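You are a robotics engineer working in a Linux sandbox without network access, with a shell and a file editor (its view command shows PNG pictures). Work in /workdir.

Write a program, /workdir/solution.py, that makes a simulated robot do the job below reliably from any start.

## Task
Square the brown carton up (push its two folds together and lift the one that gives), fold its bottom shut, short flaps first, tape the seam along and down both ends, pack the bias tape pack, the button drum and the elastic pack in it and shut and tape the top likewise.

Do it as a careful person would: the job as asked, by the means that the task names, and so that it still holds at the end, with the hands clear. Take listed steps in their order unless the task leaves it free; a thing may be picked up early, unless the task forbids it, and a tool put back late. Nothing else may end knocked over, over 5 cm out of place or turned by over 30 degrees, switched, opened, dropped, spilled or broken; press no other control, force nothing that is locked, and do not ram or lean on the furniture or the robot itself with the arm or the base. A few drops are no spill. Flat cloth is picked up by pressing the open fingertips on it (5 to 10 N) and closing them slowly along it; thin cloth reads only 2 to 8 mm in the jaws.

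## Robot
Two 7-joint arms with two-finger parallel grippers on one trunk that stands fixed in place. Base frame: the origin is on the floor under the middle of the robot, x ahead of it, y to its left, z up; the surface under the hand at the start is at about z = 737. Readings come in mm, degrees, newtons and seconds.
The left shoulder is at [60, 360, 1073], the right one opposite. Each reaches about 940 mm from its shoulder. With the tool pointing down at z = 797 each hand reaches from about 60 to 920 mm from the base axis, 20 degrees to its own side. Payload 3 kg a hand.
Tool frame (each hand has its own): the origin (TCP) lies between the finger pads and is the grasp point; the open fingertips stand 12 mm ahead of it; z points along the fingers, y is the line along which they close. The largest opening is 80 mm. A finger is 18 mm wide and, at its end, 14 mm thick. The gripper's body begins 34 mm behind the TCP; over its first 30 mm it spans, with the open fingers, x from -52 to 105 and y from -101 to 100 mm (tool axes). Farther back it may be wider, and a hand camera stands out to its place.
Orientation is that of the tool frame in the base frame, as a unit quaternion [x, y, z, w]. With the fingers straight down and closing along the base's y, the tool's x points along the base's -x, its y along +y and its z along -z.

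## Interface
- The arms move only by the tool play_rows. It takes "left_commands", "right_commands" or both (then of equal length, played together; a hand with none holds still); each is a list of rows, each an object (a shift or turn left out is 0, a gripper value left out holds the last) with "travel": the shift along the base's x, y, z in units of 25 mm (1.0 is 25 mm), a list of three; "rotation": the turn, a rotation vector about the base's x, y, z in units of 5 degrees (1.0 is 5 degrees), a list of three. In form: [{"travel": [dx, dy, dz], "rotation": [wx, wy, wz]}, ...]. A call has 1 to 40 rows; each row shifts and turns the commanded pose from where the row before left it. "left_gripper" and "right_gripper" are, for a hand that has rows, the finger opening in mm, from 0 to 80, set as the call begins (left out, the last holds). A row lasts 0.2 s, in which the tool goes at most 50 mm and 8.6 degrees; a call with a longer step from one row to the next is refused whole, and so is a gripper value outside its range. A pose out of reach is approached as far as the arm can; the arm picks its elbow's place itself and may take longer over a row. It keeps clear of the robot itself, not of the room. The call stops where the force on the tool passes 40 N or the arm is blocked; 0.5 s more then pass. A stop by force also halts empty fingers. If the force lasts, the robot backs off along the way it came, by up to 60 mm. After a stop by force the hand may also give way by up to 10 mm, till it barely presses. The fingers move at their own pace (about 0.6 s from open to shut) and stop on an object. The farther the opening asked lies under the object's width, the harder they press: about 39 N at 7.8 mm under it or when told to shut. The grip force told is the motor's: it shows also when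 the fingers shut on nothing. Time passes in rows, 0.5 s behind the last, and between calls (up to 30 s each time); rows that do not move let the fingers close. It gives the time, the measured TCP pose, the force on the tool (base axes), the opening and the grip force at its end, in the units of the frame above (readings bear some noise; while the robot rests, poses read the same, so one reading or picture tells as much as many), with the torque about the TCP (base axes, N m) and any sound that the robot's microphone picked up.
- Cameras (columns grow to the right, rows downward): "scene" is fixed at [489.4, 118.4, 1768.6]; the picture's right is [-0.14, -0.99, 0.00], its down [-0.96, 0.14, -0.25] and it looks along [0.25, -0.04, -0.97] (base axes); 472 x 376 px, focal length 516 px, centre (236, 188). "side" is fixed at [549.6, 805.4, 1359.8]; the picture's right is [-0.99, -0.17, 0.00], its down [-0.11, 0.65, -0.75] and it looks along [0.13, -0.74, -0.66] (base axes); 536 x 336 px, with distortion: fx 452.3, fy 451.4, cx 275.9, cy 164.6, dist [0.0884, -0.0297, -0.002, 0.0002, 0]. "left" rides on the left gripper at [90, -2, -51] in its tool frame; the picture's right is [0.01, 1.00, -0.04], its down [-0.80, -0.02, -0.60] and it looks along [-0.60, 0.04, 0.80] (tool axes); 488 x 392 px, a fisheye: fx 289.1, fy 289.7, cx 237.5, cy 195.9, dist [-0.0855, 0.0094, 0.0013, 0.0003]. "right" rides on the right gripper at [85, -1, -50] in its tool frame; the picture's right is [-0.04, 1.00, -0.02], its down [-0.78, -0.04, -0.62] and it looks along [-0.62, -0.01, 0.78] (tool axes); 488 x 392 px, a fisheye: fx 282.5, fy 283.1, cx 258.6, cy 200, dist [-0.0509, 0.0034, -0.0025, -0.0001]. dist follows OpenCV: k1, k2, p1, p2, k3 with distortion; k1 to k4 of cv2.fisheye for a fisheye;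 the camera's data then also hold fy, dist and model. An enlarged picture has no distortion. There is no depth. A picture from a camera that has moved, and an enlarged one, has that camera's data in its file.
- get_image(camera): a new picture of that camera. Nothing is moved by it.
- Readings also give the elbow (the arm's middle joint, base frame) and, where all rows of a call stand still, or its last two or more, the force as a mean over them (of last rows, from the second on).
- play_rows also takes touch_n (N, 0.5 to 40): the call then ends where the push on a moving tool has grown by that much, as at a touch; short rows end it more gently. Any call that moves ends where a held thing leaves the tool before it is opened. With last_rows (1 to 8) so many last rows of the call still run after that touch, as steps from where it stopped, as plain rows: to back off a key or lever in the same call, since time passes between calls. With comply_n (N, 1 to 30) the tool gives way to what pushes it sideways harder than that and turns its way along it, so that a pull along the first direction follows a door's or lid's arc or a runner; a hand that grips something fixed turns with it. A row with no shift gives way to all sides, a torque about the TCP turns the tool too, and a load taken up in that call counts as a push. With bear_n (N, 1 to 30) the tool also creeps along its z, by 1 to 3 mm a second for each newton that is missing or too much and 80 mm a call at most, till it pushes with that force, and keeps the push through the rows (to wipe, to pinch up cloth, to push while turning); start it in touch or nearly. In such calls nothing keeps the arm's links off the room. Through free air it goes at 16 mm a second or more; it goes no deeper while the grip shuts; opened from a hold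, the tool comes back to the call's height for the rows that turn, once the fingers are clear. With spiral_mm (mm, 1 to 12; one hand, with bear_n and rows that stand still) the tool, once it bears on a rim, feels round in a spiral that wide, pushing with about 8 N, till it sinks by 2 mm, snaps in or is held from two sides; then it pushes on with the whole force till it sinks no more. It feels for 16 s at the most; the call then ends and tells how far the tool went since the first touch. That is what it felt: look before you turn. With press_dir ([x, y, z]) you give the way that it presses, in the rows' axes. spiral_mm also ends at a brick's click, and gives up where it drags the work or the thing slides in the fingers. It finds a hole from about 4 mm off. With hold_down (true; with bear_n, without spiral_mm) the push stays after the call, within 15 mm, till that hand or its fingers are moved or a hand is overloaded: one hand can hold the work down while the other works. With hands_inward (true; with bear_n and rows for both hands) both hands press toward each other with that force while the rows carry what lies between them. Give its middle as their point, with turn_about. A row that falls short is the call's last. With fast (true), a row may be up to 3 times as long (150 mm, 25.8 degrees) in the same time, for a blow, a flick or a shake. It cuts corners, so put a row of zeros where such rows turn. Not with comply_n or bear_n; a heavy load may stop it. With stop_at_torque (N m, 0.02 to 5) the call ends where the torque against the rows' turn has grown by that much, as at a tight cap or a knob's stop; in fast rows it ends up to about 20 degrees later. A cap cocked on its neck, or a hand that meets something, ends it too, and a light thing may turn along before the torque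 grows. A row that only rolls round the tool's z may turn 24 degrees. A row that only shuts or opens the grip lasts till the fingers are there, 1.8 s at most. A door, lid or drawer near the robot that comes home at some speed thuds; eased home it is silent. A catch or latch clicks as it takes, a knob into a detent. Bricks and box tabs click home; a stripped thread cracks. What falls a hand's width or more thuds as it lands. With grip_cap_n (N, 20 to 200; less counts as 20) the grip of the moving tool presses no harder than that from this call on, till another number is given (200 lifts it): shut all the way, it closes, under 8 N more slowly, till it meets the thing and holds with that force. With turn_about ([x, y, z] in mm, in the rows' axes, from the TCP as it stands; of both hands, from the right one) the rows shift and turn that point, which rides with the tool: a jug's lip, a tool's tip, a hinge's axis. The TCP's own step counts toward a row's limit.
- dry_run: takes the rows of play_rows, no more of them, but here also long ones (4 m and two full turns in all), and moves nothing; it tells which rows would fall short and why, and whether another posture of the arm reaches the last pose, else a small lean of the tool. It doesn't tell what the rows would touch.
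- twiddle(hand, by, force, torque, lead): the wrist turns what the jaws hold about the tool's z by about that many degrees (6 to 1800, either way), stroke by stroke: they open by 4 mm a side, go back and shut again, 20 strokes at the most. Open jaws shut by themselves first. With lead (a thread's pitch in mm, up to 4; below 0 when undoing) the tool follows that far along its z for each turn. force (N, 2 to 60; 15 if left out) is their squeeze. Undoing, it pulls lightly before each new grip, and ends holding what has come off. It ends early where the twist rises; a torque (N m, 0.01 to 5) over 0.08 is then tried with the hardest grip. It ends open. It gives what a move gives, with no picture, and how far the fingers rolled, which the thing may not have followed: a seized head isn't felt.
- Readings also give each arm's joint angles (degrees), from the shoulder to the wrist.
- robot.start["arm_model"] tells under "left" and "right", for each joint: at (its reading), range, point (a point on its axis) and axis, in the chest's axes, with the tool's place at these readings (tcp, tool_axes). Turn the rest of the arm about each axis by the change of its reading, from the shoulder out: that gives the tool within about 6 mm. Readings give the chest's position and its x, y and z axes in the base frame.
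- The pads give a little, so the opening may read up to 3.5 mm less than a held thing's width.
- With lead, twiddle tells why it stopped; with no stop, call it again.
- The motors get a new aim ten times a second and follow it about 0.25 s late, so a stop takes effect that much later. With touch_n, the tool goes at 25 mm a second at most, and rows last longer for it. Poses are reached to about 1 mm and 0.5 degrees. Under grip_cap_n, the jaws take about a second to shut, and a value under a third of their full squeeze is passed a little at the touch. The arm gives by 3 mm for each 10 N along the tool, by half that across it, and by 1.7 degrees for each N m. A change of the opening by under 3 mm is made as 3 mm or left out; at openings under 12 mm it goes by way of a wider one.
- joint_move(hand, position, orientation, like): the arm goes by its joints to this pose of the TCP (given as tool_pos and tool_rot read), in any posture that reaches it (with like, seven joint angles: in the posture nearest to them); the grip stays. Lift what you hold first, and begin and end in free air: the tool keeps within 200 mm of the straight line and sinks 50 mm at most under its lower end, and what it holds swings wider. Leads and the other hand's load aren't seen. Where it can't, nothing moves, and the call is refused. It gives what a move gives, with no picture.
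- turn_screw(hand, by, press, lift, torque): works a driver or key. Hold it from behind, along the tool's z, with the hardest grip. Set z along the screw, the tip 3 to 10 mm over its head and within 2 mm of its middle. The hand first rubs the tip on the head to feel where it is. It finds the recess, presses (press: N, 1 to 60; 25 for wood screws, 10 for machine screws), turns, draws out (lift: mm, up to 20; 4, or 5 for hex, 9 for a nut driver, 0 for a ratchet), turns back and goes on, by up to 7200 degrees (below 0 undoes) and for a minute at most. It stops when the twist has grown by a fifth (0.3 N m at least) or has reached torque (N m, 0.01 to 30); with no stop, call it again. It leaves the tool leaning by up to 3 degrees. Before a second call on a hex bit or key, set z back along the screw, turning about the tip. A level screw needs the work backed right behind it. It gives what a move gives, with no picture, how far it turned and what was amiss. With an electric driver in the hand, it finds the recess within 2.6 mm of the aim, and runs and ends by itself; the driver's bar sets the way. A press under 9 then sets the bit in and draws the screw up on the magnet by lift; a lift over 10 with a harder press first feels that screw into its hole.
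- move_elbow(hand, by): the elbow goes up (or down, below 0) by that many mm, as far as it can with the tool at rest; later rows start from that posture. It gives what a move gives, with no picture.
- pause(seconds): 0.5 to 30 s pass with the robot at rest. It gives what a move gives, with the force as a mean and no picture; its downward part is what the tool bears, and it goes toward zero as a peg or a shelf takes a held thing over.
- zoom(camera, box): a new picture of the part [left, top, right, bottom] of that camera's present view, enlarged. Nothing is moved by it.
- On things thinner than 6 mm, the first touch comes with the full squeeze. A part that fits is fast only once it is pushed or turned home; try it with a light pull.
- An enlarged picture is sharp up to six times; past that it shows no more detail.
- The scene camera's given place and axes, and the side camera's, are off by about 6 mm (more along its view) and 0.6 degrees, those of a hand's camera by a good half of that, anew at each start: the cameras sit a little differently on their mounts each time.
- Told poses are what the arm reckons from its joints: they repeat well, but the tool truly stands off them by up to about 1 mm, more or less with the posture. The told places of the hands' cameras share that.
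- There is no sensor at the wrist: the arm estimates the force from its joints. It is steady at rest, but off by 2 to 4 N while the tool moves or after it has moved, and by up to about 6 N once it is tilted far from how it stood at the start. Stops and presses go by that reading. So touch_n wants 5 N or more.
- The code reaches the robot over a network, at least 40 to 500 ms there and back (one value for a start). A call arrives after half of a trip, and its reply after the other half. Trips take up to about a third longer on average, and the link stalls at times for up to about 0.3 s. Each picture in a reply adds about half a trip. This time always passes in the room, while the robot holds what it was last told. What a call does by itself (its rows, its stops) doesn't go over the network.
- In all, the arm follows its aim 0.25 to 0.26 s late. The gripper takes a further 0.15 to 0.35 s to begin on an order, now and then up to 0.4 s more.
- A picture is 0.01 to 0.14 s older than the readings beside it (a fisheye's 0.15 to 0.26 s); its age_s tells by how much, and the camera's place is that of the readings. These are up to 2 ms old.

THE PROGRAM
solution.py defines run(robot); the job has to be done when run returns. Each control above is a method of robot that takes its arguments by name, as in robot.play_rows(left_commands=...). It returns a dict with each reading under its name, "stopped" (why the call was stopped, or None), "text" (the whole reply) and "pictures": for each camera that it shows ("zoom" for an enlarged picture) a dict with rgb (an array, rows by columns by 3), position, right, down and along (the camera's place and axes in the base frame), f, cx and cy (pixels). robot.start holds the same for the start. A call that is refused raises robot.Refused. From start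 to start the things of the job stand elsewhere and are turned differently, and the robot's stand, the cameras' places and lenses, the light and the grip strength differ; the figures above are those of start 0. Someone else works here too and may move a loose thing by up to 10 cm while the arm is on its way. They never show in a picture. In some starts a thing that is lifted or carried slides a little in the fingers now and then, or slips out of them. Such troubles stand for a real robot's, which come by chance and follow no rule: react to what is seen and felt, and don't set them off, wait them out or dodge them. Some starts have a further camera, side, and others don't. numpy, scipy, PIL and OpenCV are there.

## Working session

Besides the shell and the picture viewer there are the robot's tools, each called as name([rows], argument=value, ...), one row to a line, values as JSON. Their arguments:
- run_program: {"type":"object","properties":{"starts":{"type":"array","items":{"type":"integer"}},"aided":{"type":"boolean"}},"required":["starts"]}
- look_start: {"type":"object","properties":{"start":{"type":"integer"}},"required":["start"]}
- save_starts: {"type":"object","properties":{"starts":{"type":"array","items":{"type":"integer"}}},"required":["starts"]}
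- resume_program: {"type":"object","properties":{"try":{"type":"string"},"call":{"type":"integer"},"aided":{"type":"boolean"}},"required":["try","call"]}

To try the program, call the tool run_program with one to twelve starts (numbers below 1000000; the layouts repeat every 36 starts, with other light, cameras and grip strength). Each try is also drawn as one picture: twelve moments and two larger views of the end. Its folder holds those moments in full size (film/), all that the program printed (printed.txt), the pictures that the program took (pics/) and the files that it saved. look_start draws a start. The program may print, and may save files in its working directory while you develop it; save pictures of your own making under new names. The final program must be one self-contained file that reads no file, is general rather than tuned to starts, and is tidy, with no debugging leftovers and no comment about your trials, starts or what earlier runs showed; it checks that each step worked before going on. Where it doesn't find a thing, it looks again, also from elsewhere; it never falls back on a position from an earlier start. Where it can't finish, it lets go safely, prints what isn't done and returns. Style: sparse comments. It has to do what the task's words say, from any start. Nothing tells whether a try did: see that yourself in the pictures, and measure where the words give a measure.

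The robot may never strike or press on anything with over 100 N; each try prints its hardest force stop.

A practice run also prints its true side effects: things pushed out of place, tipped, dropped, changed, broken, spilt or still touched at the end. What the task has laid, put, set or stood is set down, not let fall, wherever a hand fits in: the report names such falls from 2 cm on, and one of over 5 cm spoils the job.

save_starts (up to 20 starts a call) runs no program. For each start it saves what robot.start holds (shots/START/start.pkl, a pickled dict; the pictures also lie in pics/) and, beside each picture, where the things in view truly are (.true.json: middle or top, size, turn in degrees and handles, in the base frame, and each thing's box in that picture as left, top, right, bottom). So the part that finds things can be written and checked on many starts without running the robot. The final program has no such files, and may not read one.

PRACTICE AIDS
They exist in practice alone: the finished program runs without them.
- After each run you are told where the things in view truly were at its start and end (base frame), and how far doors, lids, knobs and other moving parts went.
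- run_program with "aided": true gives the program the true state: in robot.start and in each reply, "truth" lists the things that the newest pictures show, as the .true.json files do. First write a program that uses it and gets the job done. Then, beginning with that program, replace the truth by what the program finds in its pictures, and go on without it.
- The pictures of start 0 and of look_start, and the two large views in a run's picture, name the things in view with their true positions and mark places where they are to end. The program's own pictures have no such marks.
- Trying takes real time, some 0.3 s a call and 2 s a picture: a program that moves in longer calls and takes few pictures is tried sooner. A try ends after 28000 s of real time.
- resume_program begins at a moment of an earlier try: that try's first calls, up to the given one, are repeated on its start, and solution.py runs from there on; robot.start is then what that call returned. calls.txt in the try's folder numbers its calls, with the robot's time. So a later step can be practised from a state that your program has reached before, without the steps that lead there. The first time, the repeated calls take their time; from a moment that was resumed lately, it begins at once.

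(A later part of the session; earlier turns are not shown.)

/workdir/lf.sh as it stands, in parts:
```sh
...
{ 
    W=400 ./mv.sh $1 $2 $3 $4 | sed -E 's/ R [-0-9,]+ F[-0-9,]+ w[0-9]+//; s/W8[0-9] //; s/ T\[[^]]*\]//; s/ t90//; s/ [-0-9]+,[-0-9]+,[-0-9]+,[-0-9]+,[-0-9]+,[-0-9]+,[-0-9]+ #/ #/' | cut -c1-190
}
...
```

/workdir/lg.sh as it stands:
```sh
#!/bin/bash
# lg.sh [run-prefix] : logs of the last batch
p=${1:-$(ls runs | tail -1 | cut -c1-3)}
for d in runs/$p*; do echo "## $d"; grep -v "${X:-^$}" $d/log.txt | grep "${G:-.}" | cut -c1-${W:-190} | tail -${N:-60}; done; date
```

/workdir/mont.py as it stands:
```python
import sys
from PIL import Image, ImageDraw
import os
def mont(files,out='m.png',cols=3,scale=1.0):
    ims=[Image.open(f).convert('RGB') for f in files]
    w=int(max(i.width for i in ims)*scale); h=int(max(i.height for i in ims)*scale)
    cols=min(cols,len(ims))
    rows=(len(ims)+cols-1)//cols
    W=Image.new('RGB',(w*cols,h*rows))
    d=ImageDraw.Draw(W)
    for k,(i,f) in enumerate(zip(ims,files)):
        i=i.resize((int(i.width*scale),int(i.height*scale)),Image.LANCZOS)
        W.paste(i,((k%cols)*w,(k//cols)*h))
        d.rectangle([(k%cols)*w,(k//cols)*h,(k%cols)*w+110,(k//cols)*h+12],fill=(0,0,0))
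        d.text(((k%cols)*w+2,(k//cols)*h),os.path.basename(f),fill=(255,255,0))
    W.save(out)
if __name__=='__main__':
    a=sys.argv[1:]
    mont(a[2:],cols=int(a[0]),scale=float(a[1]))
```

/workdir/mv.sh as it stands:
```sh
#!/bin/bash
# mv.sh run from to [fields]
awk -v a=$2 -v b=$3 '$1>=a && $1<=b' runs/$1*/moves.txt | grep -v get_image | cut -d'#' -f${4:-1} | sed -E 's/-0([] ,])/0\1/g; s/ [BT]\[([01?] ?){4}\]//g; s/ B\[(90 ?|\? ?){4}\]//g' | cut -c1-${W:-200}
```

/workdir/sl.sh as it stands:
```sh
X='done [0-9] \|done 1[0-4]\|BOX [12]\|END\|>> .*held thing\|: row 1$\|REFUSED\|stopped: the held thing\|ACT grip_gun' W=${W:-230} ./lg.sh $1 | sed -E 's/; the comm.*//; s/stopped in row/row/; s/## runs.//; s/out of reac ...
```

run_program(starts=[116,125,117,143,124,133,108,111], aided=true)

```text
start 116: the program ran to its end; ended at 878 s after 414 calls; force stops 0; side effects: none; picture: runs/103_start116/film.png
truly, at the start (base frame, mm): bias tape pack middle [611.0, -93.0, 761.0], turned -155.0 degrees; brown carton inside top [593.0, 324.0, 814.0], turned -173.0 degrees; button drum middle [545.0, -29.0, 762.0], turned -135.0 degrees; elastic pack middle [642.0, 4.0, 760.0], turned 15.0 degrees; order board middle [609.0, -54.0, 741.0], turned -71.0 degrees; brown carton back bottom flap middle [439.0, 349.0, 746.0], turned to 0.0 degrees (shut 90.0, open 0.0); brown carton back wall middle [450.0, 261.0, 746.0], turned to 178.0 degrees (shut 90.0, open 0.0); brown carton back top flap middle [461.0, 172.0, 746.0], turned to 0.0 degrees (shut 90.0, open 0.0); brown carton front top flap middle [610.0, 191.0, 737.0], turned to 0.0 degrees (shut 90.0, open 0.0); brown carton right top flap middle [425.0, 172.0, 739.0], turned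 to -0.0 degrees (shut 90.0, open 0.0); brown carton left top flap middle [644.0, 199.0, 743.0], turned to 0.0 degrees (shut 90.0, open 0.0); brown carton front bottom flap middle [587.0, 367.0, 737.0], turned to 0.0 degrees (shut 90.0, open 0.0); small yellow t-shirt middle [749.0, -293.0, 787.0], its own corners (two of the hem, then the upper outer ends) [[790.0, -360.0, 756.0], [749.0, -300.0, 756.0], [813.0, -203.0, 756.0], [707.0, -377.0, 756.0]], the middle of its top edge [730.0, -208.0, 760.0], 20% lying open; brown carton left bottom flap middle [623.0, 368.0, 743.0], turned to 0.0 degrees (shut 90.0, open 0.0); brown carton left wall middle [633.0, 284.0, 743.0], turned to 2.0 degrees (shut 90.0, open 0.0); dark willow basket middle [759.0, -291.0, 772.0], turned 28.0 degrees
truly, at the end (base frame, mm): brown carton middle [409.0, 36.0, 788.0], turned -167.0 degrees; bias tape pack middle [392.0, 91.0, 753.0], turned -76.0 degrees; brown carton inside top [392.0, 111.0, 743.0], turned -167.0 degrees; button drum middle [379.0, 154.0, 754.0], turned 60.0 degrees; elastic pack middle [392.0, 93.0, 780.0], turned 102.0 degrees; brown carton right top flap middle [317.0, 96.0, 834.0], turned to 89.9 degrees (shut 90.0, open 0.0); brown carton right wall middle [280.0, 86.0, 788.0], turned to 87.5 degrees (shut 90.0, open 0.0); brown carton back top flap middle [377.0, 147.0, 838.0], turned to 90.2 degrees (shut 90.0, open 0.0); brown carton front top flap middle [401.0, 73.0, 838.0], turned to 90.2 degrees (shut 90.0, open 0.0); brown carton back wall middle [369.0, 185.0, 788.0], turned to 92.5 degrees (shut 90.0, open 0.0); brown carton back bottom flap middle [377.0, 147.0, 737.0], turned to 90.0 degrees (shut 90.0, open 0.0); brown carton front bottom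 flap middle [401.0, 73.0, 737.0], turned to 90.0 degrees (shut 90.0, open 0.0); brown carton left top flap middle [461.0, 125.0, 834.0], turned to 89.9 degrees (shut 90.0, open 0.0); brown carton left bottom flap middle [461.0, 125.0, 741.0], turned to 89.7 degrees (shut 90.0, open 0.0); brown carton left wall middle [498.0, 135.0, 788.0], turned to 87.5 degrees (shut 90.0, open 0.0); red tape gun middle [594.0, 605.0, 764.0], turned -13.0 degrees
truly, parts that move: brown carton back bottom flap turns from 90 (shut) to 0 (open) degrees: 0 at the start, 0 to 90.3 on the way, 90 at the end; brown carton back wall turns from 90 (shut) to 0 (open) degrees: 178 at the start, 89 to 178 on the way, 92.5 at the end; brown carton back top flap turns from 90 (shut) to 0 (open) degrees: 0 at the start, -90.3 to 90.3 on the way, 90.2 at the end; brown carton front top flap turns from 90 (shut) to 0 (open) degrees: 0 at the start, -2.4 to 90.3 on the way, 90.2 at the end; brown carton right top flap turns from 90 (shut) to 0 (open) degrees: -0 at the start, -0.1 to 100 on the way, 89.9 at the end; brown carton left top flap turns from 90 (shut) to 0 (open) degrees: 0 at the start, 0 to 90.5 on the way, 89.9 at the end; brown carton front bottom flap turns from 90 (shut) to 0 (open) degrees: 0 at the start, -0.2 to 90.3 on the way, 90 at the end; brown carton left bottom flap turns from 90 (shut) to 0 (open) degrees: 0 at the start, 0 to 99.5 on the way, 89.7 at the end

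start 125: the program ran to its end; ended at 794 s after 393 calls; force stops 0; side effects: none; picture: runs/103_start125/film.png
truly, at the start (base frame, mm): bias tape pack middle [488.0, -80.0, 771.0], turned -99.0 degrees; brown carton inside top [616.0, 246.0, 823.0], turned 151.0 degrees; button drum middle [594.0, -51.0, 772.0], turned 168.0 degrees; elastic pack middle [559.0, -133.0, 770.0], turned -100.0 degrees; brown carton back bottom flap middle [507.0, 358.0, 756.0], turned to 0.0 degrees (shut 90.0, open 0.0); brown carton back wall middle [463.0, 281.0, 756.0], turned to 178.0 degrees (shut 90.0, open 0.0); brown carton back top flap middle [420.0, 203.0, 756.0], turned to 0.0 degrees (shut 90.0, open 0.0); brown carton right top flap middle [391.0, 224.0, 749.0], turned to -0.0 degrees (shut 90.0, open 0.0); brown carton front bottom flap middle [638.0, 285.0, 747.0], turned to 0.0 degrees (shut 90.0, open 0.0); small yellow t-shirt middle [556.0, -359.0, 796.0], its own corners (two of the hem, then the upper outer ends) [[546.0, -438.0, 766.0], [551.0, -366.0, 766.0], [662.0, -329.0, 766.0], [470.0, -400.0, 766.0]], the middle of its top edge [593.0, -281.0, 770.0], 21% lying open; brown carton left bottom flap middle [666.0, 264.0, 753.0], turned to 0.0 degrees (shut 90.0, open 0.0); brown carton left wall middle [625.0, 190.0, 753.0], turned to 2.0 degrees (shut 90.0, open 0.0); order board middle [536.0, -91.0, 750.0], turned 168.0 degrees; dark willow basket middle [565.0, -364.0, 782.0], turned -10.0 degrees; brown carton front top flap middle [551.0, 130.0, 747.0], turned to 0.0 degrees (shut 90.0, open 0.0); brown carton left top flap middle [583.0, 116.0, 753.0], turned to 0.0 degrees (shut 90.0, open 0.0)
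truly, at the end (base frame, mm): brown carton middle [406.0, 43.0, 797.0], turned -166.0 degrees; bias tape pack middle [390.0, 97.0, 764.0], turned 106.0 degrees; button drum middle [373.0, 161.0, 764.0], turned 3.0 degrees; elastic pack middle [391.0, 98.0, 793.0], turned 106.0 degrees; brown carton right top flap middle [312.0, 99.0, 844.0], turned to 89.9 degrees (shut 90.0, open 0.0); brown carton right wall middle [276.0, 88.0, 797.0], turned to 87.5 degrees (shut 90.0, open 0.0); brown carton back top flap middle [371.0, 153.0, 848.0], turned to 90.2 degrees (shut 90.0, open 0.0); brown carton front top flap middle [397.0, 80.0, 848.0], turned to 90.2 degrees (shut 90.0, open 0.0); brown carton back wall middle [362.0, 190.0, 797.0], turned to 92.5 degrees (shut 90.0, open 0.0); brown carton back bottom flap middle [372.0, 153.0, 747.0], turned to 90.0 degrees (shut 90.0, open 0.0); brown carton front bottom flap middle [397.0, 79.0, 747.0], turned to 90.0 degrees (shut 90.0, open 0.0); brown carton left top flap middle [456.0, 133.0, 844.0], turned to 89.8 degrees (shut 90.0, open 0.0); brown carton left bottom flap middle [456.0, 133.0, 750.0], turned to 89.7 degrees (shut 90.0, open 0.0); brown carton left wall middle [492.0, 144.0, 797.0], turned to 87.5 degrees (shut 90.0, open 0.0); red tape gun middle [708.0, 504.0, 774.0], turned -3.0 degrees; order board middle [536.0, -91.0, 750.0], turned 168.0 degrees
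truly, parts that move: brown carton back bottom flap turns from 90 (shut) to 0 (open) degrees: 0 at the start, 0 to 90.3 on the way, 90 at the end; brown carton back wall turns from 90 (shut) to 0 (open) degrees: 178 at the start, 88.6 to 178 on the way, 92.5 at the end; brown carton back top flap turns from 90 (shut) to 0 (open) degrees: 0 at the start, -91.6 to 90.3 on the way, 90.2 at the end; brown carton right top flap turns from 90 (shut) to 0 (open) degrees: -0 at the start, -0.1 to 99.6 on the way, 89.9 at the end; brown carton front bottom flap turns from 90 (shut) to 0 (open) degrees: 0 at the start, -0.1 to 90.2 on the way, 90 at the end; brown carton left bottom flap turns from 90 (shut) to 0 (open) degrees: 0 at the start, 0 to 100.1 on the way, 89.7 at the end; brown carton left wall turns from 90 (shut) to 0 (open) degrees: 2 at the start, 2 to 91.5 on the way, 87.5 at the end; brown carton front top flap turns from 90 (shut) to 0 (open) degrees: 0 at the start, -2.7 to 90.2 on the way, 90.2 at the end

start 117: the program ran to its end; ended at 790 s after 387 calls; force stops 0; side effects: none; picture: runs/103_start117/film.png
truly, at the start (base frame, mm): brown carton middle [626.0, 177.0, 746.0], turned -82.0 degrees; bias tape pack middle [595.0, -203.0, 771.0], turned -173.0 degrees; brown carton inside top [582.0, 171.0, 823.0], turned -82.0 degrees; button drum middle [669.0, -146.0, 772.0], turned -167.0 degrees; elastic pack middle [673.0, -267.0, 770.0], turned -89.0 degrees; brown carton left wall middle [622.0, 211.0, 753.0], turned to 2.0 degrees (shut 90.0, open 0.0); order board middle [635.0, -209.0, 750.0], turned -167.0 degrees; brown carton left top flap middle [706.0, 223.0, 753.0], turned to 0.0 degrees (shut 90.0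, open 0.0); brown carton left bottom flap middle [537.0, 200.0, 753.0], turned to 0.0 degrees (shut 90.0, open 0.0); red tape gun middle [606.0, 396.0, 773.0], turned 11.0 degrees; brown carton front top flap middle [714.0, 189.0, 746.0], turned to 0.0 degrees (shut 90.0, open 0.0); brown carton front bottom flap middle [538.0, 165.0, 746.0], turned to 0.0 degrees (shut 90.0, open 0.0); brown carton right bottom flap middle [567.0, -18.0, 749.0], turned to -0.0 degrees (shut 90.0, open 0.0); carton leaflet middle [918.0, 193.0, 877.0], turned -89.0 degrees; brown carton back bottom flap middle [558.0, 16.0, 755.0], turned to 0.0 degrees (shut 90.0, open 0.0); brown carton back wall middle [647.0, 28.0, 755.0], turned to 178.0 degrees (shut 90.0, open 0.0)
truly, at the end (base frame, mm): brown carton middle [405.0, -24.0, 797.0], turned -169.0 degrees; bias tape pack middle [385.0, 29.0, 763.0], turned -80.0 degrees; brown carton inside top [390.0, 51.0, 752.0], turned -169.0 degrees; button drum middle [377.0, 95.0, 765.0], turned 22.0 degrees; elastic pack middle [387.0, 31.0, 793.0], turned 101.0 degrees; brown carton right top flap middle [314.0, 38.0, 844.0], turned to 89.9 degrees (shut 90.0, open 0.0); brown carton right wall middle [277.0, 29.0, 797.0], turned to 87.5 degrees (shut 90.0, open 0.0); brown carton back top flap middle [376.0, 88.0, 847.0], turned to 89.9 degrees (shut 90.0, open 0.0); brown carton front top flap middle [397.0, 14.0, 847.0], turned to 90.2 degrees (shut 90.0, open 0.0); brown carton back wall middle [368.0, 126.0, 797.0], turned to 92.5 degrees (shut 90.0, open 0.0); brown carton back bottom flap middle [376.0, 88.0, 746.0], turned to 90.0 degrees (shut 90.0, open 0.0); brown carton front bottom flap middle [397.0, 14.0, 746.0],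 turned to 90.0 degrees (shut 90.0, open 0.0); brown carton left top flap middle [459.0, 64.0, 844.0], turned to 89.9 degrees (shut 90.0, open 0.0); brown carton left bottom flap middle [459.0, 64.0, 750.0], turned to 89.7 degrees (shut 90.0, open 0.0); brown carton left wall middle [496.0, 73.0, 797.0], turned to 87.5 degrees (shut 90.0, open 0.0); red tape gun middle [608.0, 396.0, 773.0], turned 11.0 degrees
truly, parts that move: brown carton left wall turns from 90 (shut) to 0 (open) degrees: 2 at the start, 2 to 91.3 on the way, 87.5 at the end; brown carton left top flap turns from 90 (shut) to 0 (open) degrees: 0 at the start, 0 to 90.8 on the way, 89.9 at the end; brown carton left bottom flap turns from 90 (shut) to 0 (open) degrees: 0 at the start, 0 to 99.6 on the way, 89.7 at the end; brown carton front top flap turns from 90 (shut) to 0 (open) degrees: 0 at the start, -2.7 to 90.3 on the way, 90.2 at the end; brown carton front bottom flap turns from 90 (shut) to 0 (open) degrees: 0 at the start, 0 to 90.3 on the way, 90 at the end; brown carton right bottom flap turns from 90 (shut) to 0 (open) degrees: -0 at the start, -0 to 90.9 on the way, 89.7 at the end; brown carton back bottom flap turns from 90 (shut) to 0 (open) degrees: 0 at the start, -0.7 to 90.3 on the way, 90 at the end; brown carton back wall turns from 90 (shut) to 0 (open) degrees: 178 at the start, 88.7 to 178 on the way, 92.5 at the end

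start 143: the program ran to its end; ended at 933 s after 384 calls; force stops 0; side effects: none; picture: runs/103_start143/film.png
truly, at the start (base frame, mm): bias tape pack middle [593.0, -146.0, 774.0], turned -47.0 degrees; brown carton inside top [537.0, 236.0, 826.0], turned -130.0 degrees; button drum middle [655.0, -81.0, 776.0], turned -161.0 degrees; elastic pack middle [696.0, -181.0, 773.0], turned 86.0 degrees; order board middle [629.0, -143.0, 753.0], turned -161.0 degrees; brown carton left bottom flap middle [529.0, 289.0, 756.0], turned to 0.0 degrees (shut 90.0, open 0.0); brown carton back top flap middle [541.0, 35.0, 759.0], turned to 0.0 degrees (shut 90.0, open 0.0); brown carton right top flap middle [516.0, 11.0, 752.0], turned to -0.0 degrees (shut 90.0, open 0.0); brown carton left wall middle [593.0, 234.0, 756.0], turned to 2.0 degrees (shut 90.0, open 0.0); brown carton front bottom flap middle [503.0, 265.0, 750.0], turned to 0.0 degrees (shut 90.0, open 0.0); red tape gun middle [650.0, 494.0, 777.0], turned 16.0 degrees; small yellow t-shirt middle [639.0, -408.0, 799.0], its own corners (two of the hem, then the upper outer ends) [[663.0, -483.0, 769.0], [637.0, -415.0, 769.0], [723.0, -336.0, 769.0], [578.0, -480.0, 769.0]], the middle of its top edge [641.0, -320.0, 773.0], 20% lying open; brown carton left top flap middle [658.0, 179.0, 756.0], turned to 0.0 degrees (shut 90.0, open 0.0); brown carton right wall middle [451.0, 66.0, 752.0], turned to 2.0 degrees (shut 90.0, open 0.0); brown carton front top flap middle [638.0, 150.0, 750.0], turned to 0.0 degrees (shut 90.0, open 0.0); brown carton back wall middle [474.0, 93.0, 759.0], turned to 178.0 degrees (shut 90.0, open 0.0)
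truly, at the end (base frame, mm): brown carton middle [403.0, -33.0, 800.0], turned -167.0 degrees; bias tape pack middle [385.0, 18.0, 767.0], turned 104.0 degrees; brown carton inside top [386.0, 42.0, 756.0], turned -167.0 degrees; button drum middle [373.0, 85.0, 769.0], turned 32.0 degrees; elastic pack middle [386.0, 23.0, 797.0], turned -76.0 degrees; brown carton right top flap middle [310.0, 26.0, 847.0], turned to 89.9 degrees (shut 90.0, open 0.0); brown carton right wall middle [273.0, 16.0, 800.0], turned to 87.4 degrees (shut 90.0, open 0.0); brown carton back top flap middle [370.0, 78.0, 851.0], turned to 90.2 degrees (shut 90.0, open 0.0); brown carton front top flap middle [394.0, 4.0, 851.0], turned to 90.2 degrees (shut 90.0, open 0.0); brown carton back wall middle [362.0, 115.0, 800.0], turned to 92.6 degrees (shut 90.0, open 0.0); brown carton back bottom flap middle [370.0, 78.0, 750.0], turned to 90.0 degrees (shut 90.0, open 0.0); brown carton front bottom flap middle [394.0, 4.0, 750.0], turned to 90.0 degrees (shut 90.0, open 0.0); brown carton left top flap middle [454.0, 56.0, 847.0], turned to 89.9 degrees (shut 90.0, open 0.0); brown carton left bottom flap middle [454.0, 56.0, 753.0], turned to 89.7 degrees (shut 90.0, open 0.0); brown carton left wall middle [491.0, 67.0, 800.0], turned to 87.4 degrees (shut 90.0, open 0.0); red tape gun middle [648.0, 494.0, 777.0], turned 16.0 degrees
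truly, parts that move: brown carton left bottom flap turns from 90 (shut) to 0 (open) degrees: 0 at the start, 0 to 99.6 on the way, 89.7 at the end; brown carton back top flap turns from 90 (shut) to 0 (open) degrees: 0 at the start, -91.1 to 90.3 on the way, 90.2 at the end; brown carton right top flap turns from 90 (shut) to 0 (open) degrees: -0 at the start, -0 to 99.7 on the way, 89.9 at the end; brown carton left wall turns from 90 (shut) to 0 (open) degrees: 2 at the start, 2 to 90.5 on the way, 87.4 at the end; brown carton front bottom flap turns from 90 (shut) to 0 (open) degrees: 0 at the start, -0.1 to 90.3 on the way, 90 at the end; brown carton left top flap turns from 90 (shut) to 0 (open) degrees: 0 at the start, 0 to 90 on the way, 89.9 at the end; brown carton right wall turns from 90 (shut) to 0 (open) degrees: 2 at the start, 2 to 90.5 on the way, 87.4 at the end; brown carton front top flap turns from 90 (shut) to 0 (open) degrees: 0 at the start, -3 to 90.3 on the way, 90.2 at the end

start 124: the program ran to its end; ended at 995 s after 451 calls; force stops 0; side effects: none; picture: runs/103_start124/film.png
truly, at the start (base frame, mm): bias tape pack middle [685.0, -59.0, 760.0], turned 175.0 degrees; brown carton inside top [635.0, 330.0, 812.0], turned -128.0 degrees; button drum middle [699.0, -160.0, 761.0], turned -156.0 degrees; elastic pack middle [634.0, -131.0, 759.0], turned -39.0 degrees; order board middle [678.0, -107.0, 740.0], turned 82.0 degrees; brown carton front bottom flap middle [600.0, 357.0, 736.0], turned to 0.0 degrees (shut 90.0, open 0.0); brown carton left bottom flap middle [624.0, 382.0, 742.0], turned to 0.0 degrees (shut 90.0, open 0.0); brown carton back bottom flap middle [508.0, 238.0, 745.0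], turned to 0.0 degrees (shut 90.0, open 0.0); brown carton right bottom flap middle [490.0, 208.0, 738.0], turned to -0.0 degrees (shut 90.0, open 0.0); brown carton left wall middle [691.0, 331.0, 742.0], turned to 2.0 degrees (shut 90.0, open 0.0); brown carton back wall middle [578.0, 184.0, 745.0], turned to 178.0 degrees (shut 90.0, open 0.0); brown carton right top flap middle [624.0, 104.0, 738.0], turned to -0.0 degrees (shut 90.0, open 0.0); brown carton right wall middle [557.0, 156.0, 738.0], turned to 2.0 degrees (shut 90.0, open 0.0); brown carton back top flap middle [649.0, 130.0, 745.0], turned to 0.0 degrees (shut 90.0, open 0.0); small yellow t-shirt middle [801.0, -358.0, 784.0], its own corners (two of the hem, then the upper outer ends) [[804.0, -437.0, 754.0], [798.0, -365.0, 754.0], [902.0, -312.0, 754.0], [723.0, -410.0, 754.0]], the middle of its top edge [827.0, -274.0, 758.0], 20% lying open; brown carton left top flap middle [759.0, 279.0, 742.0], turned to 0.0 degrees (shut 90.0, open 0.0)
truly, at the end (base frame, mm): brown carton middle [464.0, 8.0, 786.0], turned -167.0 degrees; bias tape pack middle [444.0, 59.0, 752.0], turned -78.0 degrees; brown carton inside top [446.0, 83.0, 742.0], turned -167.0 degrees; button drum middle [432.0, 125.0, 753.0], turned 39.0 degrees; elastic pack middle [451.0, 59.0, 781.0], turned 103.0 degrees; brown carton right top flap middle [371.0, 67.0, 833.0], turned to 89.9 degrees (shut 90.0, open 0.0); brown carton right wall middle [334.0, 57.0, 786.0], turned to 87.5 degrees (shut 90.0, open 0.0); brown carton right bottom flap middle [371.0, 67.0, 739.0], turned to 89.7 degrees (shut 90.0, open 0.0); brown carton back top flap middle [431.0, 119.0, 837.0], turned to 90.2 degrees (shut 90.0, open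 0.0); brown carton front top flap middle [455.0, 46.0, 837.0], turned to 90.2 degrees (shut 90.0, open 0.0); brown carton back wall middle [422.0, 156.0, 786.0], turned to 92.5 degrees (shut 90.0, open 0.0); brown carton back bottom flap middle [431.0, 119.0, 736.0], turned to 90.0 degrees (shut 90.0, open 0.0); brown carton front bottom flap middle [455.0, 46.0, 736.0], turned to 90.0 degrees (shut 90.0, open 0.0); brown carton left top flap middle [515.0, 98.0, 833.0], turned to 89.9 degrees (shut 90.0, open 0.0); brown carton left bottom flap middle [515.0, 98.0, 739.0], turned to 89.7 degrees (shut 90.0, open 0.0); brown carton left wall middle [552.0, 108.0, 786.0], turned to 87.5 degrees (shut 90.0, open 0.0)
truly, parts that move: brown carton front bottom flap turns from 90 (shut) to 0 (open) degrees: 0 at the start, -0.3 to 90.3 on the way, 90 at the end; brown carton left bottom flap turns from 90 (shut) to 0 (open) degrees: 0 at the start, 0 to 99.7 on the way, 89.7 at the end; brown carton back bottom flap turns from 90 (shut) to 0 (open) degrees: 0 at the start, 0 to 90.3 on the way, 90 at the end; brown carton right bottom flap turns from 90 (shut) to 0 (open) degrees: -0 at the start, -0 to 90.5 on the way, 89.7 at the end; brown carton left wall turns from 90 (shut) to 0 (open) degrees: 2 at the start, 2 to 90.6 on the way, 87.5 at the end; brown carton back wall turns from 90 (shut) to 0 (open) degrees: 178 at the start, 89.4 to 178 on the way, 92.5 at the end; brown carton right top flap turns from 90 (shut) to 0 (open) degrees: -0 at the start, -0 to 99.7 on the way, 89.9 at the end; brown carton right wall turns from 90 (shut) to 0 (open) degrees: 2 at the start, 2 to 90.6 on the way, 87.5 at the end

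start 133: the program ran to its end; ended at 942 s after 392 calls; force stops 0; side effects: none; picture: runs/103_start133/film.png
truly, at the start (base frame, mm): bias tape pack middle [564.0, -368.0, 759.0], turned -125.0 degrees; brown carton inside top [608.0, 36.0, 810.0], turned -176.0 degrees; button drum middle [524.0, -283.0, 760.0], turned -93.0 degrees; elastic pack middle [632.0, -306.0, 758.0], turned 22.0 degrees; brown carton left bottom flap middle [640.0, 79.0, 740.0], turned to 0.0 degrees (shut 90.0, open 0.0); order board middle [563.0, -326.0, 738.0], turned -105.0 degrees; small yellow t-shirt middle [555.0, -570.0, 784.0], its own corners (two of the hem, then the upper outer ends) [[542.0, -649.0, 753.0], [550.0, -576.0, 753.0], [662.0, -544.0, 753.0], [468.0, -607.0, 753.0]], the middle of its top edge [596.0, -493.0, 757.0], 21% lying open; brown carton front bottom flap middle [605.0, 80.0, 734.0], turned to 0.0 degrees (shut 90.0, open 0.0); red tape gun middle [655.0, 319.0, 761.0], turned 0.0 degrees; brown carton left wall middle [646.0, -6.0, 740.0], turned to 2.0 degrees (shut 90.0, open 0.0); dark willow basket middle [563.0, -575.0, 769.0], turned -13.0 degrees; brown carton back bottom flap middle [455.0, 71.0, 743.0], turned to 0.0 degrees (shut 90.0, open 0.0); brown carton left top flap middle [651.0, -91.0, 740.0], turned to 0.0 degrees (shut 90.0, open 0.0); brown carton front top flap middle [616.0, -97.0, 734.0], turned to 0.0 degrees (shut 90.0, open 0.0); brown carton back wall middle [461.0, -18.0, 743.0], turned to 178.0 degrees (shut 90.0, open 0.0); brown carton right bottom flap middle [420.0, 65.0, 736.0], turned to -0.0 degrees (shut 90.0, open 0.0)
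truly, at the end (base frame, mm): brown carton middle [409.0, -88.0, 784.0], turned -167.0 degrees; bias tape pack middle [394.0, -34.0, 751.0], turned 103.0 degrees; brown carton inside top [391.0, -13.0, 740.0], turned -167.0 degrees; button drum middle [374.0, 28.0, 752.0], turned 102.0 degrees; elastic pack middle [386.0, -35.0, 781.0], turned 104.0 degrees; brown carton right top flap middle [316.0, -29.0, 831.0], turned to 89.9 degrees (shut 90.0, open 0.0); brown carton right wall middle [279.0, -40.0, 784.0], turned to 87.5 degrees (shut 90.0, open 0.0); brown carton right bottom flap middle [316.0, -29.0, 737.0], turned to 89.7 degrees (shut 90.0, open 0.0); brown carton back top flap middle [376.0, 23.0, 835.0], turned to 90.2 degrees (shut 90.0, open 0.0); brown carton front top flap middle [400.0, -51.0, 835.0], turned to 90.2 degrees (shut 90.0, open 0.0); brown carton back wall middle [368.0, 60.0, 784.0], turned to 92.5 degrees (shut 90.0, open 0.0); brown carton back bottom flap middle [376.0, 23.0, 734.0], turned to 90.0 degrees (shut 90.0, open 0.0); brown carton front bottom flap middle [400.0, -51.0, 734.0], turned to 90.0 degrees (shut 90.0, open 0.0); brown carton left top flap middle [460.0, 2.0, 831.0], turned to 89.9 degrees (shut 90.0, open 0.0); brown carton left bottom flap middle [460.0, 2.0, 737.0], turned to 89.7 degrees (shut 90.0, open 0.0); brown carton left wall middle [497.0, 12.0, 784.0], turned to 87.5 degrees (shut 90.0, open 0.0)
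truly, parts that move: brown carton left bottom flap turns from 90 (shut) to 0 (open) degrees: 0 at the start, 0 to 99.7 on the way, 89.7 at the end; brown carton front bottom flap turns from 90 (shut) to 0 (open) degrees: 0 at the start, -0.2 to 90.3 on the way, 90 at the end; brown carton left wall turns from 90 (shut) to 0 (open) degrees: 2 at the start, 2 to 90.9 on the way, 87.5 at the end; brown carton back bottom flap turns from 90 (shut) to 0 (open) degrees: 0 at the start, 0 to 90.3 on the way, 90 at the end; brown carton left top flap turns from 90 (shut) to 0 (open) degrees: 0 at the start, 0 to 90.5 on the way, 89.9 at the end; brown carton front top flap turns from 90 (shut) to 0 (open) degrees: 0 at the start, -2.4 to 90.3 on the way, 90.2 at the end; brown carton back wall turns from 90 (shut) to 0 (open) degrees: 178 at the start, 89.1 to 178 on the way, 92.5 at the end; brown carton right bottom flap turns from 90 (shut) to 0 (open) degrees: -0 at the start, -0 to 90.5 on the way, 89.7 at the end

start 108: the program ran to its end; ended at 786 s after 380 calls; force stops 0; side effects: none; picture: runs/103_start108/film.png
truly, at the start (base frame, mm): bias tape pack middle [707.0, -217.0, 765.0], turned -46.0 degrees; brown carton inside top [631.0, 272.0, 816.0], turned -92.0 degrees; button drum middle [677.0, -121.0, 766.0], turned -99.0 degrees; elastic pack middle [766.0, -140.0, 764.0], turned 176.0 degrees; brown carton left bottom flap middle [592.0, 309.0, 745.0], turned to 0.0 degrees (shut 90.0, open 0.0); brown carton front bottom flap middle [587.0, 274.0, 739.0], turned to 0.0 degrees (shut 90.0, open 0.0); brown carton left wall middle [677.0, 305.0, 745.0], turned to 2.0 degrees (shut 90.0, open 0.0); brown carton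 right bottom flap middle [583.0, 89.0, 741.0], turned to -0.0 degrees (shut 90.0, open 0.0); brown carton back bottom flap middle [581.0, 124.0, 748.0], turned to 0.0 degrees (shut 90.0, open 0.0); brown carton back wall middle [669.0, 120.0, 748.0], turned to 178.0 degrees (shut 90.0, open 0.0); brown carton left top flap middle [762.0, 301.0, 745.0], turned to 0.0 degrees (shut 90.0, open 0.0); order board middle [725.0, -175.0, 743.0], turned -99.0 degrees; brown carton front top flap middle [765.0, 266.0, 739.0], turned to 0.0 degrees (shut 90.0, open 0.0); brown carton back top flap middle [758.0, 116.0, 748.0], turned to 0.0 degrees (shut 90.0, open 0.0); small yellow t-shirt middle [645.0, -415.0, 790.0], its own corners (two of the hem, then the upper outer ends) [[634.0, -493.0, 760.0], [640.0, -421.0, 760.0], [752.0, -387.0, 760.0], [559.0, -453.0, 760.0]], the middle of its top edge [685.0, -337.0, 764.0], 20% lying open; red tape gun middle [816.0, 498.0, 766.0], turned 12.0 degrees
truly, at the end (base frame, mm): brown carton middle [457.0, -5.0, 790.0], turned -166.0 degrees; bias tape pack middle [436.0, 45.0, 757.0], turned 105.0 degrees; brown carton inside top [438.0, 70.0, 745.0], turned -166.0 degrees; button drum middle [424.0, 110.0, 757.0], turned 96.0 degrees; elastic pack middle [436.0, 49.0, 787.0], turned -77.0 degrees; brown carton right top flap middle [363.0, 53.0, 836.0], turned to 89.9 degrees (shut 90.0, open 0.0); brown carton right wall middle [326.0, 42.0, 790.0], turned to 87.5 degrees (shut 90.0, open 0.0); brown carton back top flap middle [423.0, 106.0, 840.0], turned to 90.2 degrees (shut 90.0, open 0.0); brown carton front top flap middle [447.0, 32.0, 840.0], turned to 90.3 degrees (shut 90.0, open 0.0); brown carton back wall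 middle [413.0, 143.0, 790.0], turned to 92.5 degrees (shut 90.0, open 0.0); brown carton back bottom flap middle [423.0, 106.0, 739.0], turned to 90.0 degrees (shut 90.0, open 0.0); brown carton front bottom flap middle [447.0, 32.0, 739.0], turned to 90.0 degrees (shut 90.0, open 0.0); brown carton left top flap middle [507.0, 86.0, 836.0], turned to 89.9 degrees (shut 90.0, open 0.0); brown carton left bottom flap middle [507.0, 86.0, 743.0], turned to 89.7 degrees (shut 90.0, open 0.0); brown carton left wall middle [543.0, 96.0, 790.0], turned to 87.5 degrees (shut 90.0, open 0.0); red tape gun middle [815.0, 496.0, 766.0], turned 12.0 degrees
truly, parts that move: brown carton left bottom flap turns from 90 (shut) to 0 (open) degrees: 0 at the start, 0 to 99.8 on the way, 89.7 at the end; brown carton front bottom flap turns from 90 (shut) to 0 (open) degrees: 0 at the start, -0.1 to 90.3 on the way, 90 at the end; brown carton left wall turns from 90 (shut) to 0 (open) degrees: 2 at the start, 2 to 91.3 on the way, 87.5 at the end; brown carton right bottom flap turns from 90 (shut) to 0 (open) degrees: -0 at the start, -0 to 90.6 on the way, 89.7 at the end; brown carton back bottom flap turns from 90 (shut) to 0 (open) degrees: 0 at the start, -0.1 to 90.3 on the way, 90 at the end; brown carton back wall turns from 90 (shut) to 0 (open) degrees: 178 at the start, 88.7 to 178 on the way, 92.5 at the end; brown carton left top flap turns from 90 (shut) to 0 (open) degrees: 0 at the start, 0 to 90.8 on the way, 89.9 at the end; brown carton front top flap turns from 90 (shut) to 0 (open) degrees: 0 at the start, -3.6 to 90.3 on the way, 90.3 at the end

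start 111: the program ran to its end; ended at 860 s after 442 calls; force stops 0; side effects: none; picture: runs/103_start111/film.png
truly, at the start (base frame, mm): brown carton middle [702.0, 283.0, 745.0], turned -105.0 degrees; bias tape pack middle [705.0, -201.0, 770.0], turned -10.0 degrees; brown carton inside top [659.0, 294.0, 821.0], turned -105.0 degrees; button drum middle [659.0, -107.0, 769.0], turned 107.0 degrees; elastic pack middle [749.0, -135.0, 769.0], turned -45.0 degrees; order board middle [714.0, -169.0, 749.0], turned -86.0 degrees; small yellow t-shirt middle [703.0, -389.0, 795.0], its own corners (two of the hem, then the upper outer ends) [[705.0, -468.0, 764.0], [699.0, -396.0, 764.0], [804.0, -344.0, 764.0], [624.0, -441.0, 764.0]], the middle of its top edge [730.0, -306.0, 768.0], 20% lying open; dark willow basket middle [713.0, -393.0, 781.0], turned -2.0 degrees; brown carton back bottom flap middle [577.0, 161.0, 754.0], turned to 0.0 degrees (shut 90.0, open 0.0); brown carton front bottom flap middle [617.0, 306.0, 745.0], turned to 0.0 degrees (shut 90.0, open 0.0); brown carton left bottom flap middle [630.0, 339.0, 751.0], turned to 0.0 degrees (shut 90.0, open 0.0); brown carton right bottom flap middle [572.0, 127.0, 747.0], turned to -0.0 degrees (shut 90.0, open 0.0); brown carton right wall middle [654.0, 104.0, 747.0], turned to 2.0 degrees (shut 90.0, open 0.0); brown carton right top flap middle [736.0, 82.0, 747.0], turned to -0.0 degrees (shut 90.0, open 0.0); brown carton back wall middle [663.0, 138.0, 754.0], turned to 178.0 degrees (shut 90.0, open 0.0); brown carton back top flap middle [749.0, 115.0, 754.0], turned to 0.0 degrees (shut 90.0, open 0.0)
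truly, at the end (base frame, mm): brown carton middle [443.0, -6.0, 795.0], turned -167.0 degrees; bias tape pack middle [426.0, 44.0, 762.0], turned 103.0 degrees; brown carton inside top [425.0, 68.0, 751.0], turned -167.0 degrees; button drum middle [410.0, 110.0, 761.0], turned -59.0 degrees; elastic pack middle [425.0, 49.0, 792.0], turned 104.0 degrees; brown carton right top flap middle [350.0, 52.0, 842.0], turned to 89.8 degrees (shut 90.0, open 0.0); brown carton right wall middle [313.0, 42.0, 795.0], turned to 87.6 degrees (shut 90.0, open 0.0); brown carton back top flap middle [410.0, 105.0, 846.0], turned to 90.1 degrees (shut 90.0, open 0.0); brown carton front top flap middle [434.0, 31.0, 846.0], turned to 90.1 degrees (shut 90.0, open 0.0); brown carton back wall middle [401.0, 142.0, 795.0], turned to 92.4 degrees (shut 90.0, open 0.0); brown carton back bottom flap middle [410.0, 105.0, 745.0], turned to 90.0 degrees (shut 90.0, open 0.0); brown carton front bottom flap middle [434.0, 31.0, 745.0], turned to 90.0 degrees (shut 90.0, open 0.0); brown carton left top flap middle [494.0, 84.0, 842.0], turned to 89.8 degrees (shut 90.0, open 0.0); brown carton left bottom flap middle [494.0, 84.0, 748.0], turned to 89.7 degrees (shut 90.0, open 0.0); brown carton left wall middle [530.0, 94.0, 795.0], turned to 87.6 degrees (shut 90.0, open 0.0)
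truly, parts that move: brown carton back bottom flap turns from 90 (shut) to 0 (open) degrees: 0 at the start, 0 to 90.3 on the way, 90 at the end; brown carton front bottom flap turns from 90 (shut) to 0 (open) degrees: 0 at the start, -0.3 to 90.3 on the way, 90 at the end; brown carton left bottom flap turns from 90 (shut) to 0 (open) degrees: 0 at the start, 0 to 99.5 on the way, 89.7 at the end; brown carton right bottom flap turns from 90 (shut) to 0 (open) degrees: -0 at the start, -0 to 91.2 on the way, 89.7 at the end; brown carton right wall turns from 90 (shut) to 0 (open) degrees: 2 at the start, 2 to 90.6 on the way, 87.6 at the end; brown carton right top flap turns from 90 (shut) to 0 (open) degrees: -0 at the start, -0 to 99.9 on the way, 89.8 at the end; brown carton back wall turns from 90 (shut) to 0 (open) degrees: 178 at the start, 89.4 to 178 on the way, 92.4 at the end; brown carton back top flap turns from 90 (shut) to 0 (open) degrees: 0 at the start, -93.5 to 90.3 on the way, 90.1 at the end
```

```bash
cd /workdir; bash sl.sh 102
```

```text
102*
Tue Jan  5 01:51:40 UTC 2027grep: runs/102*/log.txt: No such file or directory
```

```bash
cd /workdir && bash sl.sh 103; python3 mont.py 4 0.62 runs/103*/ends.png runs/100*/ends.png; for s in 116 125 117 143; do grep " open_tube " runs/103_start$s/moves.txt | awk -F'#' '{split($2,q," "); split(q[1],a,","); split(q[2],b,","); if (a[4]>m) m=a[4]; if (a[3]*a[3]>k) k=a[3]*a[3]; if (n==0||b[4]<n) n=b[4]} END {print m, sqrt(k), n}'; done
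```

```text
103_start108
270 INSIDE 0.03+ 0.31+ 0.26+
103_start111
150 >> roll heard: thud
152 Taping stopped: the tape gun has slid in the fingers
155 Taping stopped: row 3 (left hand): the held thing left the tool
170 ACT drag_gun [113.  90.] 3 plate
278 button drum stopped: row 4 (right hand): the held thing left the tool
332 INSIDE 0.05+ 0.34+ 0.23+
103_start116
246 button drum stopped: the fingers missed the button drum
302 INSIDE 0.01+ 0.31+ 0.28+
103_start117
276 INSIDE 0.05+ 0.31+ 0.35+
103_start124
150 >> roll heard: thud
152 Taping stopped: the tape gun has slid in the fingers
267 button drum stopped: the fingers missed the button drum
306 elastic pack stopped: row 5 (right hand): the held thing left the tool
339 INSIDE 0.15+ 0.37+ 0.37+
103_start125
283 INSIDE 0.00+ 0.29+ 0.27+
103_start133
280 INSIDE 0.21+ 0.33+ 0.34+
103_start143
273 INSIDE 0.14+ 0.31+ 0.24+
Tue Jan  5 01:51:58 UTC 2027
159 20 105
163 46 106
160 101 144
162 65 138
```

View /workdir/m.png

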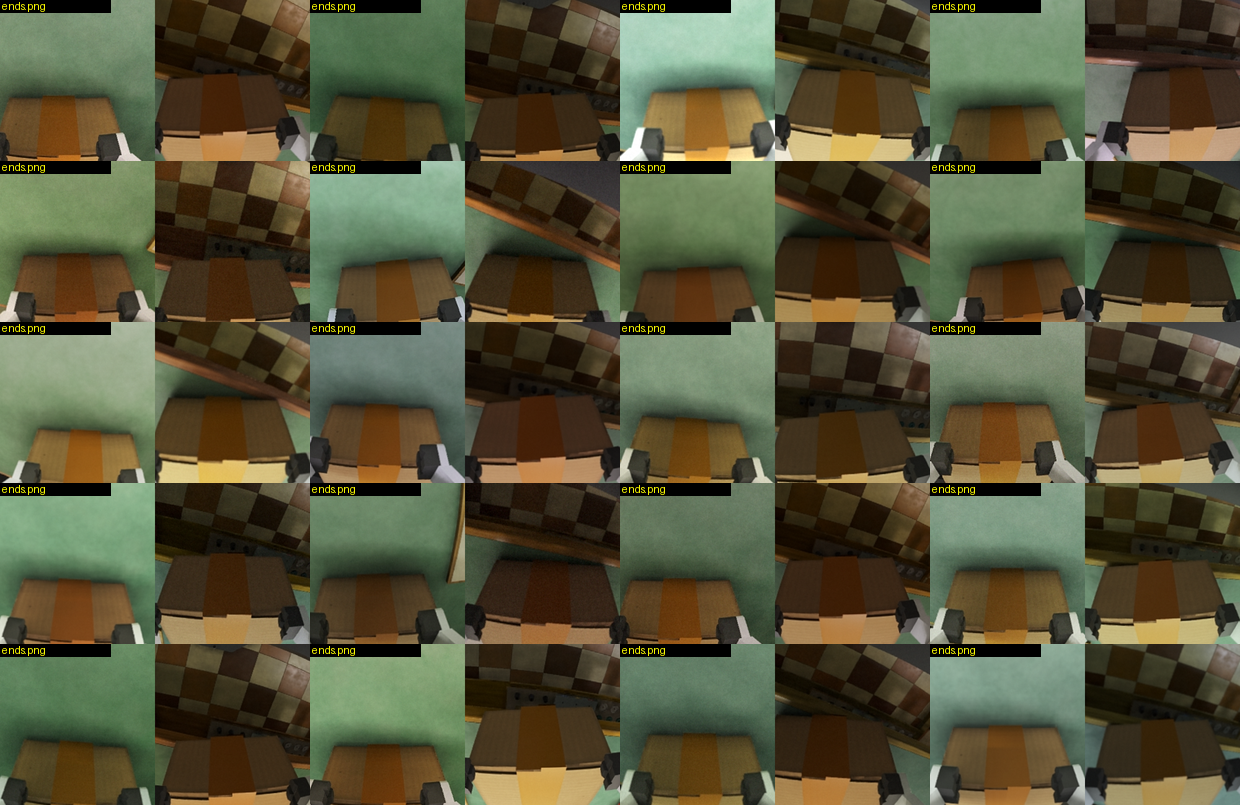

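```bash
cd /workdir && for s in 117 143; do grep -E "^[0-9]+ (open_tube|lift_hands|square) " runs/103_start$s/moves.txt | head -22 | awk -F'#' '{split($1,a," "); split($2,q," "); print a[1],a[2],a[4],q[1]}' | sed -n '3p;8,20p' | tr '\n' ';'; echo; done;  ./mv.sh 103_start111 146 156 1,4 | sed -E 's/ R [-0-9,]+ F[-0-9,]+ w[0-9]+//; s/W8[0-9] //; s/ T\[[^]]*\]//' | cut -c1-170; ./mv.sh 103_start124 146 153 1,4 | sed -E 's/ R [-0-9,]+ F[-0-9,]+ w[0-9]+//; s/W8[0-9] //; s/ T\[[^]]*\]//' | cut -c1-170
```

```text
33 open_tube 400,238,758 13,19,2,159,-18,2,-62;38 open_tube 400,232,761 -48,35,46,160,-22,-1,-80;39 open_tube 399,232,762 -48,35,46,160,-22,-1,-80;40 open_tube 399,232,762 -48,35,46,160,-22,-1,-80;41 open_tube 400,233,764 -49,35,46,160,-22,-0,-80;42 open_tube 399,230,766 -57,40,50,160,-23,2,-83;43 open_tube 400,235,766 -59,41,50,160,-24,2,-84;44 open_tube 522,392,976 -108,28,101,140,-23,50,-84;45 open_tube 523,392,975 -107,28,101,140,-23,50,-84;46 lift_hands 522,393,1005 -112,30,107,138,-22,55,-83;158 lift_hands 577,371,1044 -24,-11,24,140,2,32,9;197 lift_hands 430,306,1044 5,-29,3,152,2,57,-83;216 lift_hands 430,306,1044 5,-29,3,152,2,57,-83;221 lift_hands 430,306,1044 5,-29,3,152,2,57,-83;
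33 open_tube 402,283,762 19,17,-2,161,18,2,-97;38 open_tube 402,277,766 -49,28,52,159,31,6,-127;39 open_tube 402,276,766 -49,28,52,159,31,6,-127;40 open_tube 402,276,766 -49,28,52,159,31,6,-127;41 open_tube 402,278,767 -50,28,52,160,31,6,-127;42 open_tube 402,275,770 -56,30,56,159,31,9,-130;43 open_tube 403,280,770 -58,31,56,159,31,10,-131;44 open_tube 529,434,980 -77,-8,65,136,22,52,-123;45 open_tube 529,435,979 -77,-8,65,136,22,52,-123;46 lift_hands 529,435,1009 -76,-14,63,134,26,58,-125;158 lift_hands 624,468,1048 -18,-1,8,130,-3,34,8;197 lift_hands 430,335,1047 4,-30,0,152,0,58,-86;216 lift_hands 430,335,1047 4,-30,0,152,0,58,-86;221 lift_hands 430,335,1047 4,-30,0,152,0,58,-86;
146 roll L 684,138,972 F3,2,-7 w22 box 422,71,869 y16 t90 heard: rip # c-29,16,14 h61,2,-13 piv16 pry9 M38,6,12
147 tear_off L 684,138,969 F3,1,-6 w22 box 422,71,869 y16 t90  # c-29,16,13 h61,2,-13 piv17 pry8 M50,-5,18
148 tear_off L 702,142,967 F-2,0,-7 w22 box 422,71,869 y16 t90  # c-30,16,12 h61,2,-13 piv16 pry9 M33,15,-18
149 roll L 638,125,1049 F0,0,-7 w22 box 422,70,869 y16 t90 heard: snap # c-29,17,13 h61,1,-14 piv16 pry10 M-14,-29,-13
150 roll L 578,342,1048 F-2,0,-8 w22 box 422,70,869 y16 t90 heard: thud # c-152,-15,54 h-61,-12,26 piv17 pry-2 M5,-17,-33
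153 give_up_gun L 578,342,1048 F-1,0,-8 w22 box 422,70,869 y16 t90  # c-153,-15,54 h-62,-12,26 piv17 pry-2 M3,-12,-28
154 lay_gun L 578,342,1088 F-1,0,-4 w0 box 422,70,869 y16 t90 stopped in row 3 (left hand): the held thing left the tool # 
155 lay_gun L 578,342,1088 F-1,0,-4 w0 box 422,70,869 y16 t90  # 
156 give_up_gun L 578,342,1088 F-1,0,-4 w0 box 422,70,869 y16 t90  # 
146 roll L 701,151,959 F6,3,-1 w22 box 438,82,860 y16 t90 heard: rip # c-28,18,13 h62,2,-14 piv17 pry9 M54,7,51
147 tear_off L 701,152,955 F6,3,-1 w22 box 438,82,860 y16 t90  # c-28,17,13 h61,2,-15 piv18 pry9 M45,5,44
148 tear_off L 718,155,955 F2,1,-1 w22 box 438,82,860 y16 t90  # c-28,17,13 h62,1,-14 piv17 pry10 M20,-17,-7
149 roll L 653,139,1037 F2,0,-2 w22 box 438,82,860 y16 t90 heard: snap # c-28,17,13 h62,0,-14 piv17 pry10 M-10,-15,-36
150 roll L 594,356,1035 F2,0,-1 w23 box 438,82,860 y16 t90 heard: thud # c-147,-4,51 h-56,-7,23 piv17 pry2 M-13,-21,-32
153 give_up_gun L 594,355,1035 F2,0,0 w23 box 438,82,860 y16 t90  # c-147,-3,52 h-56,-7,23 piv18 pry2 M-11,-20,-30
```

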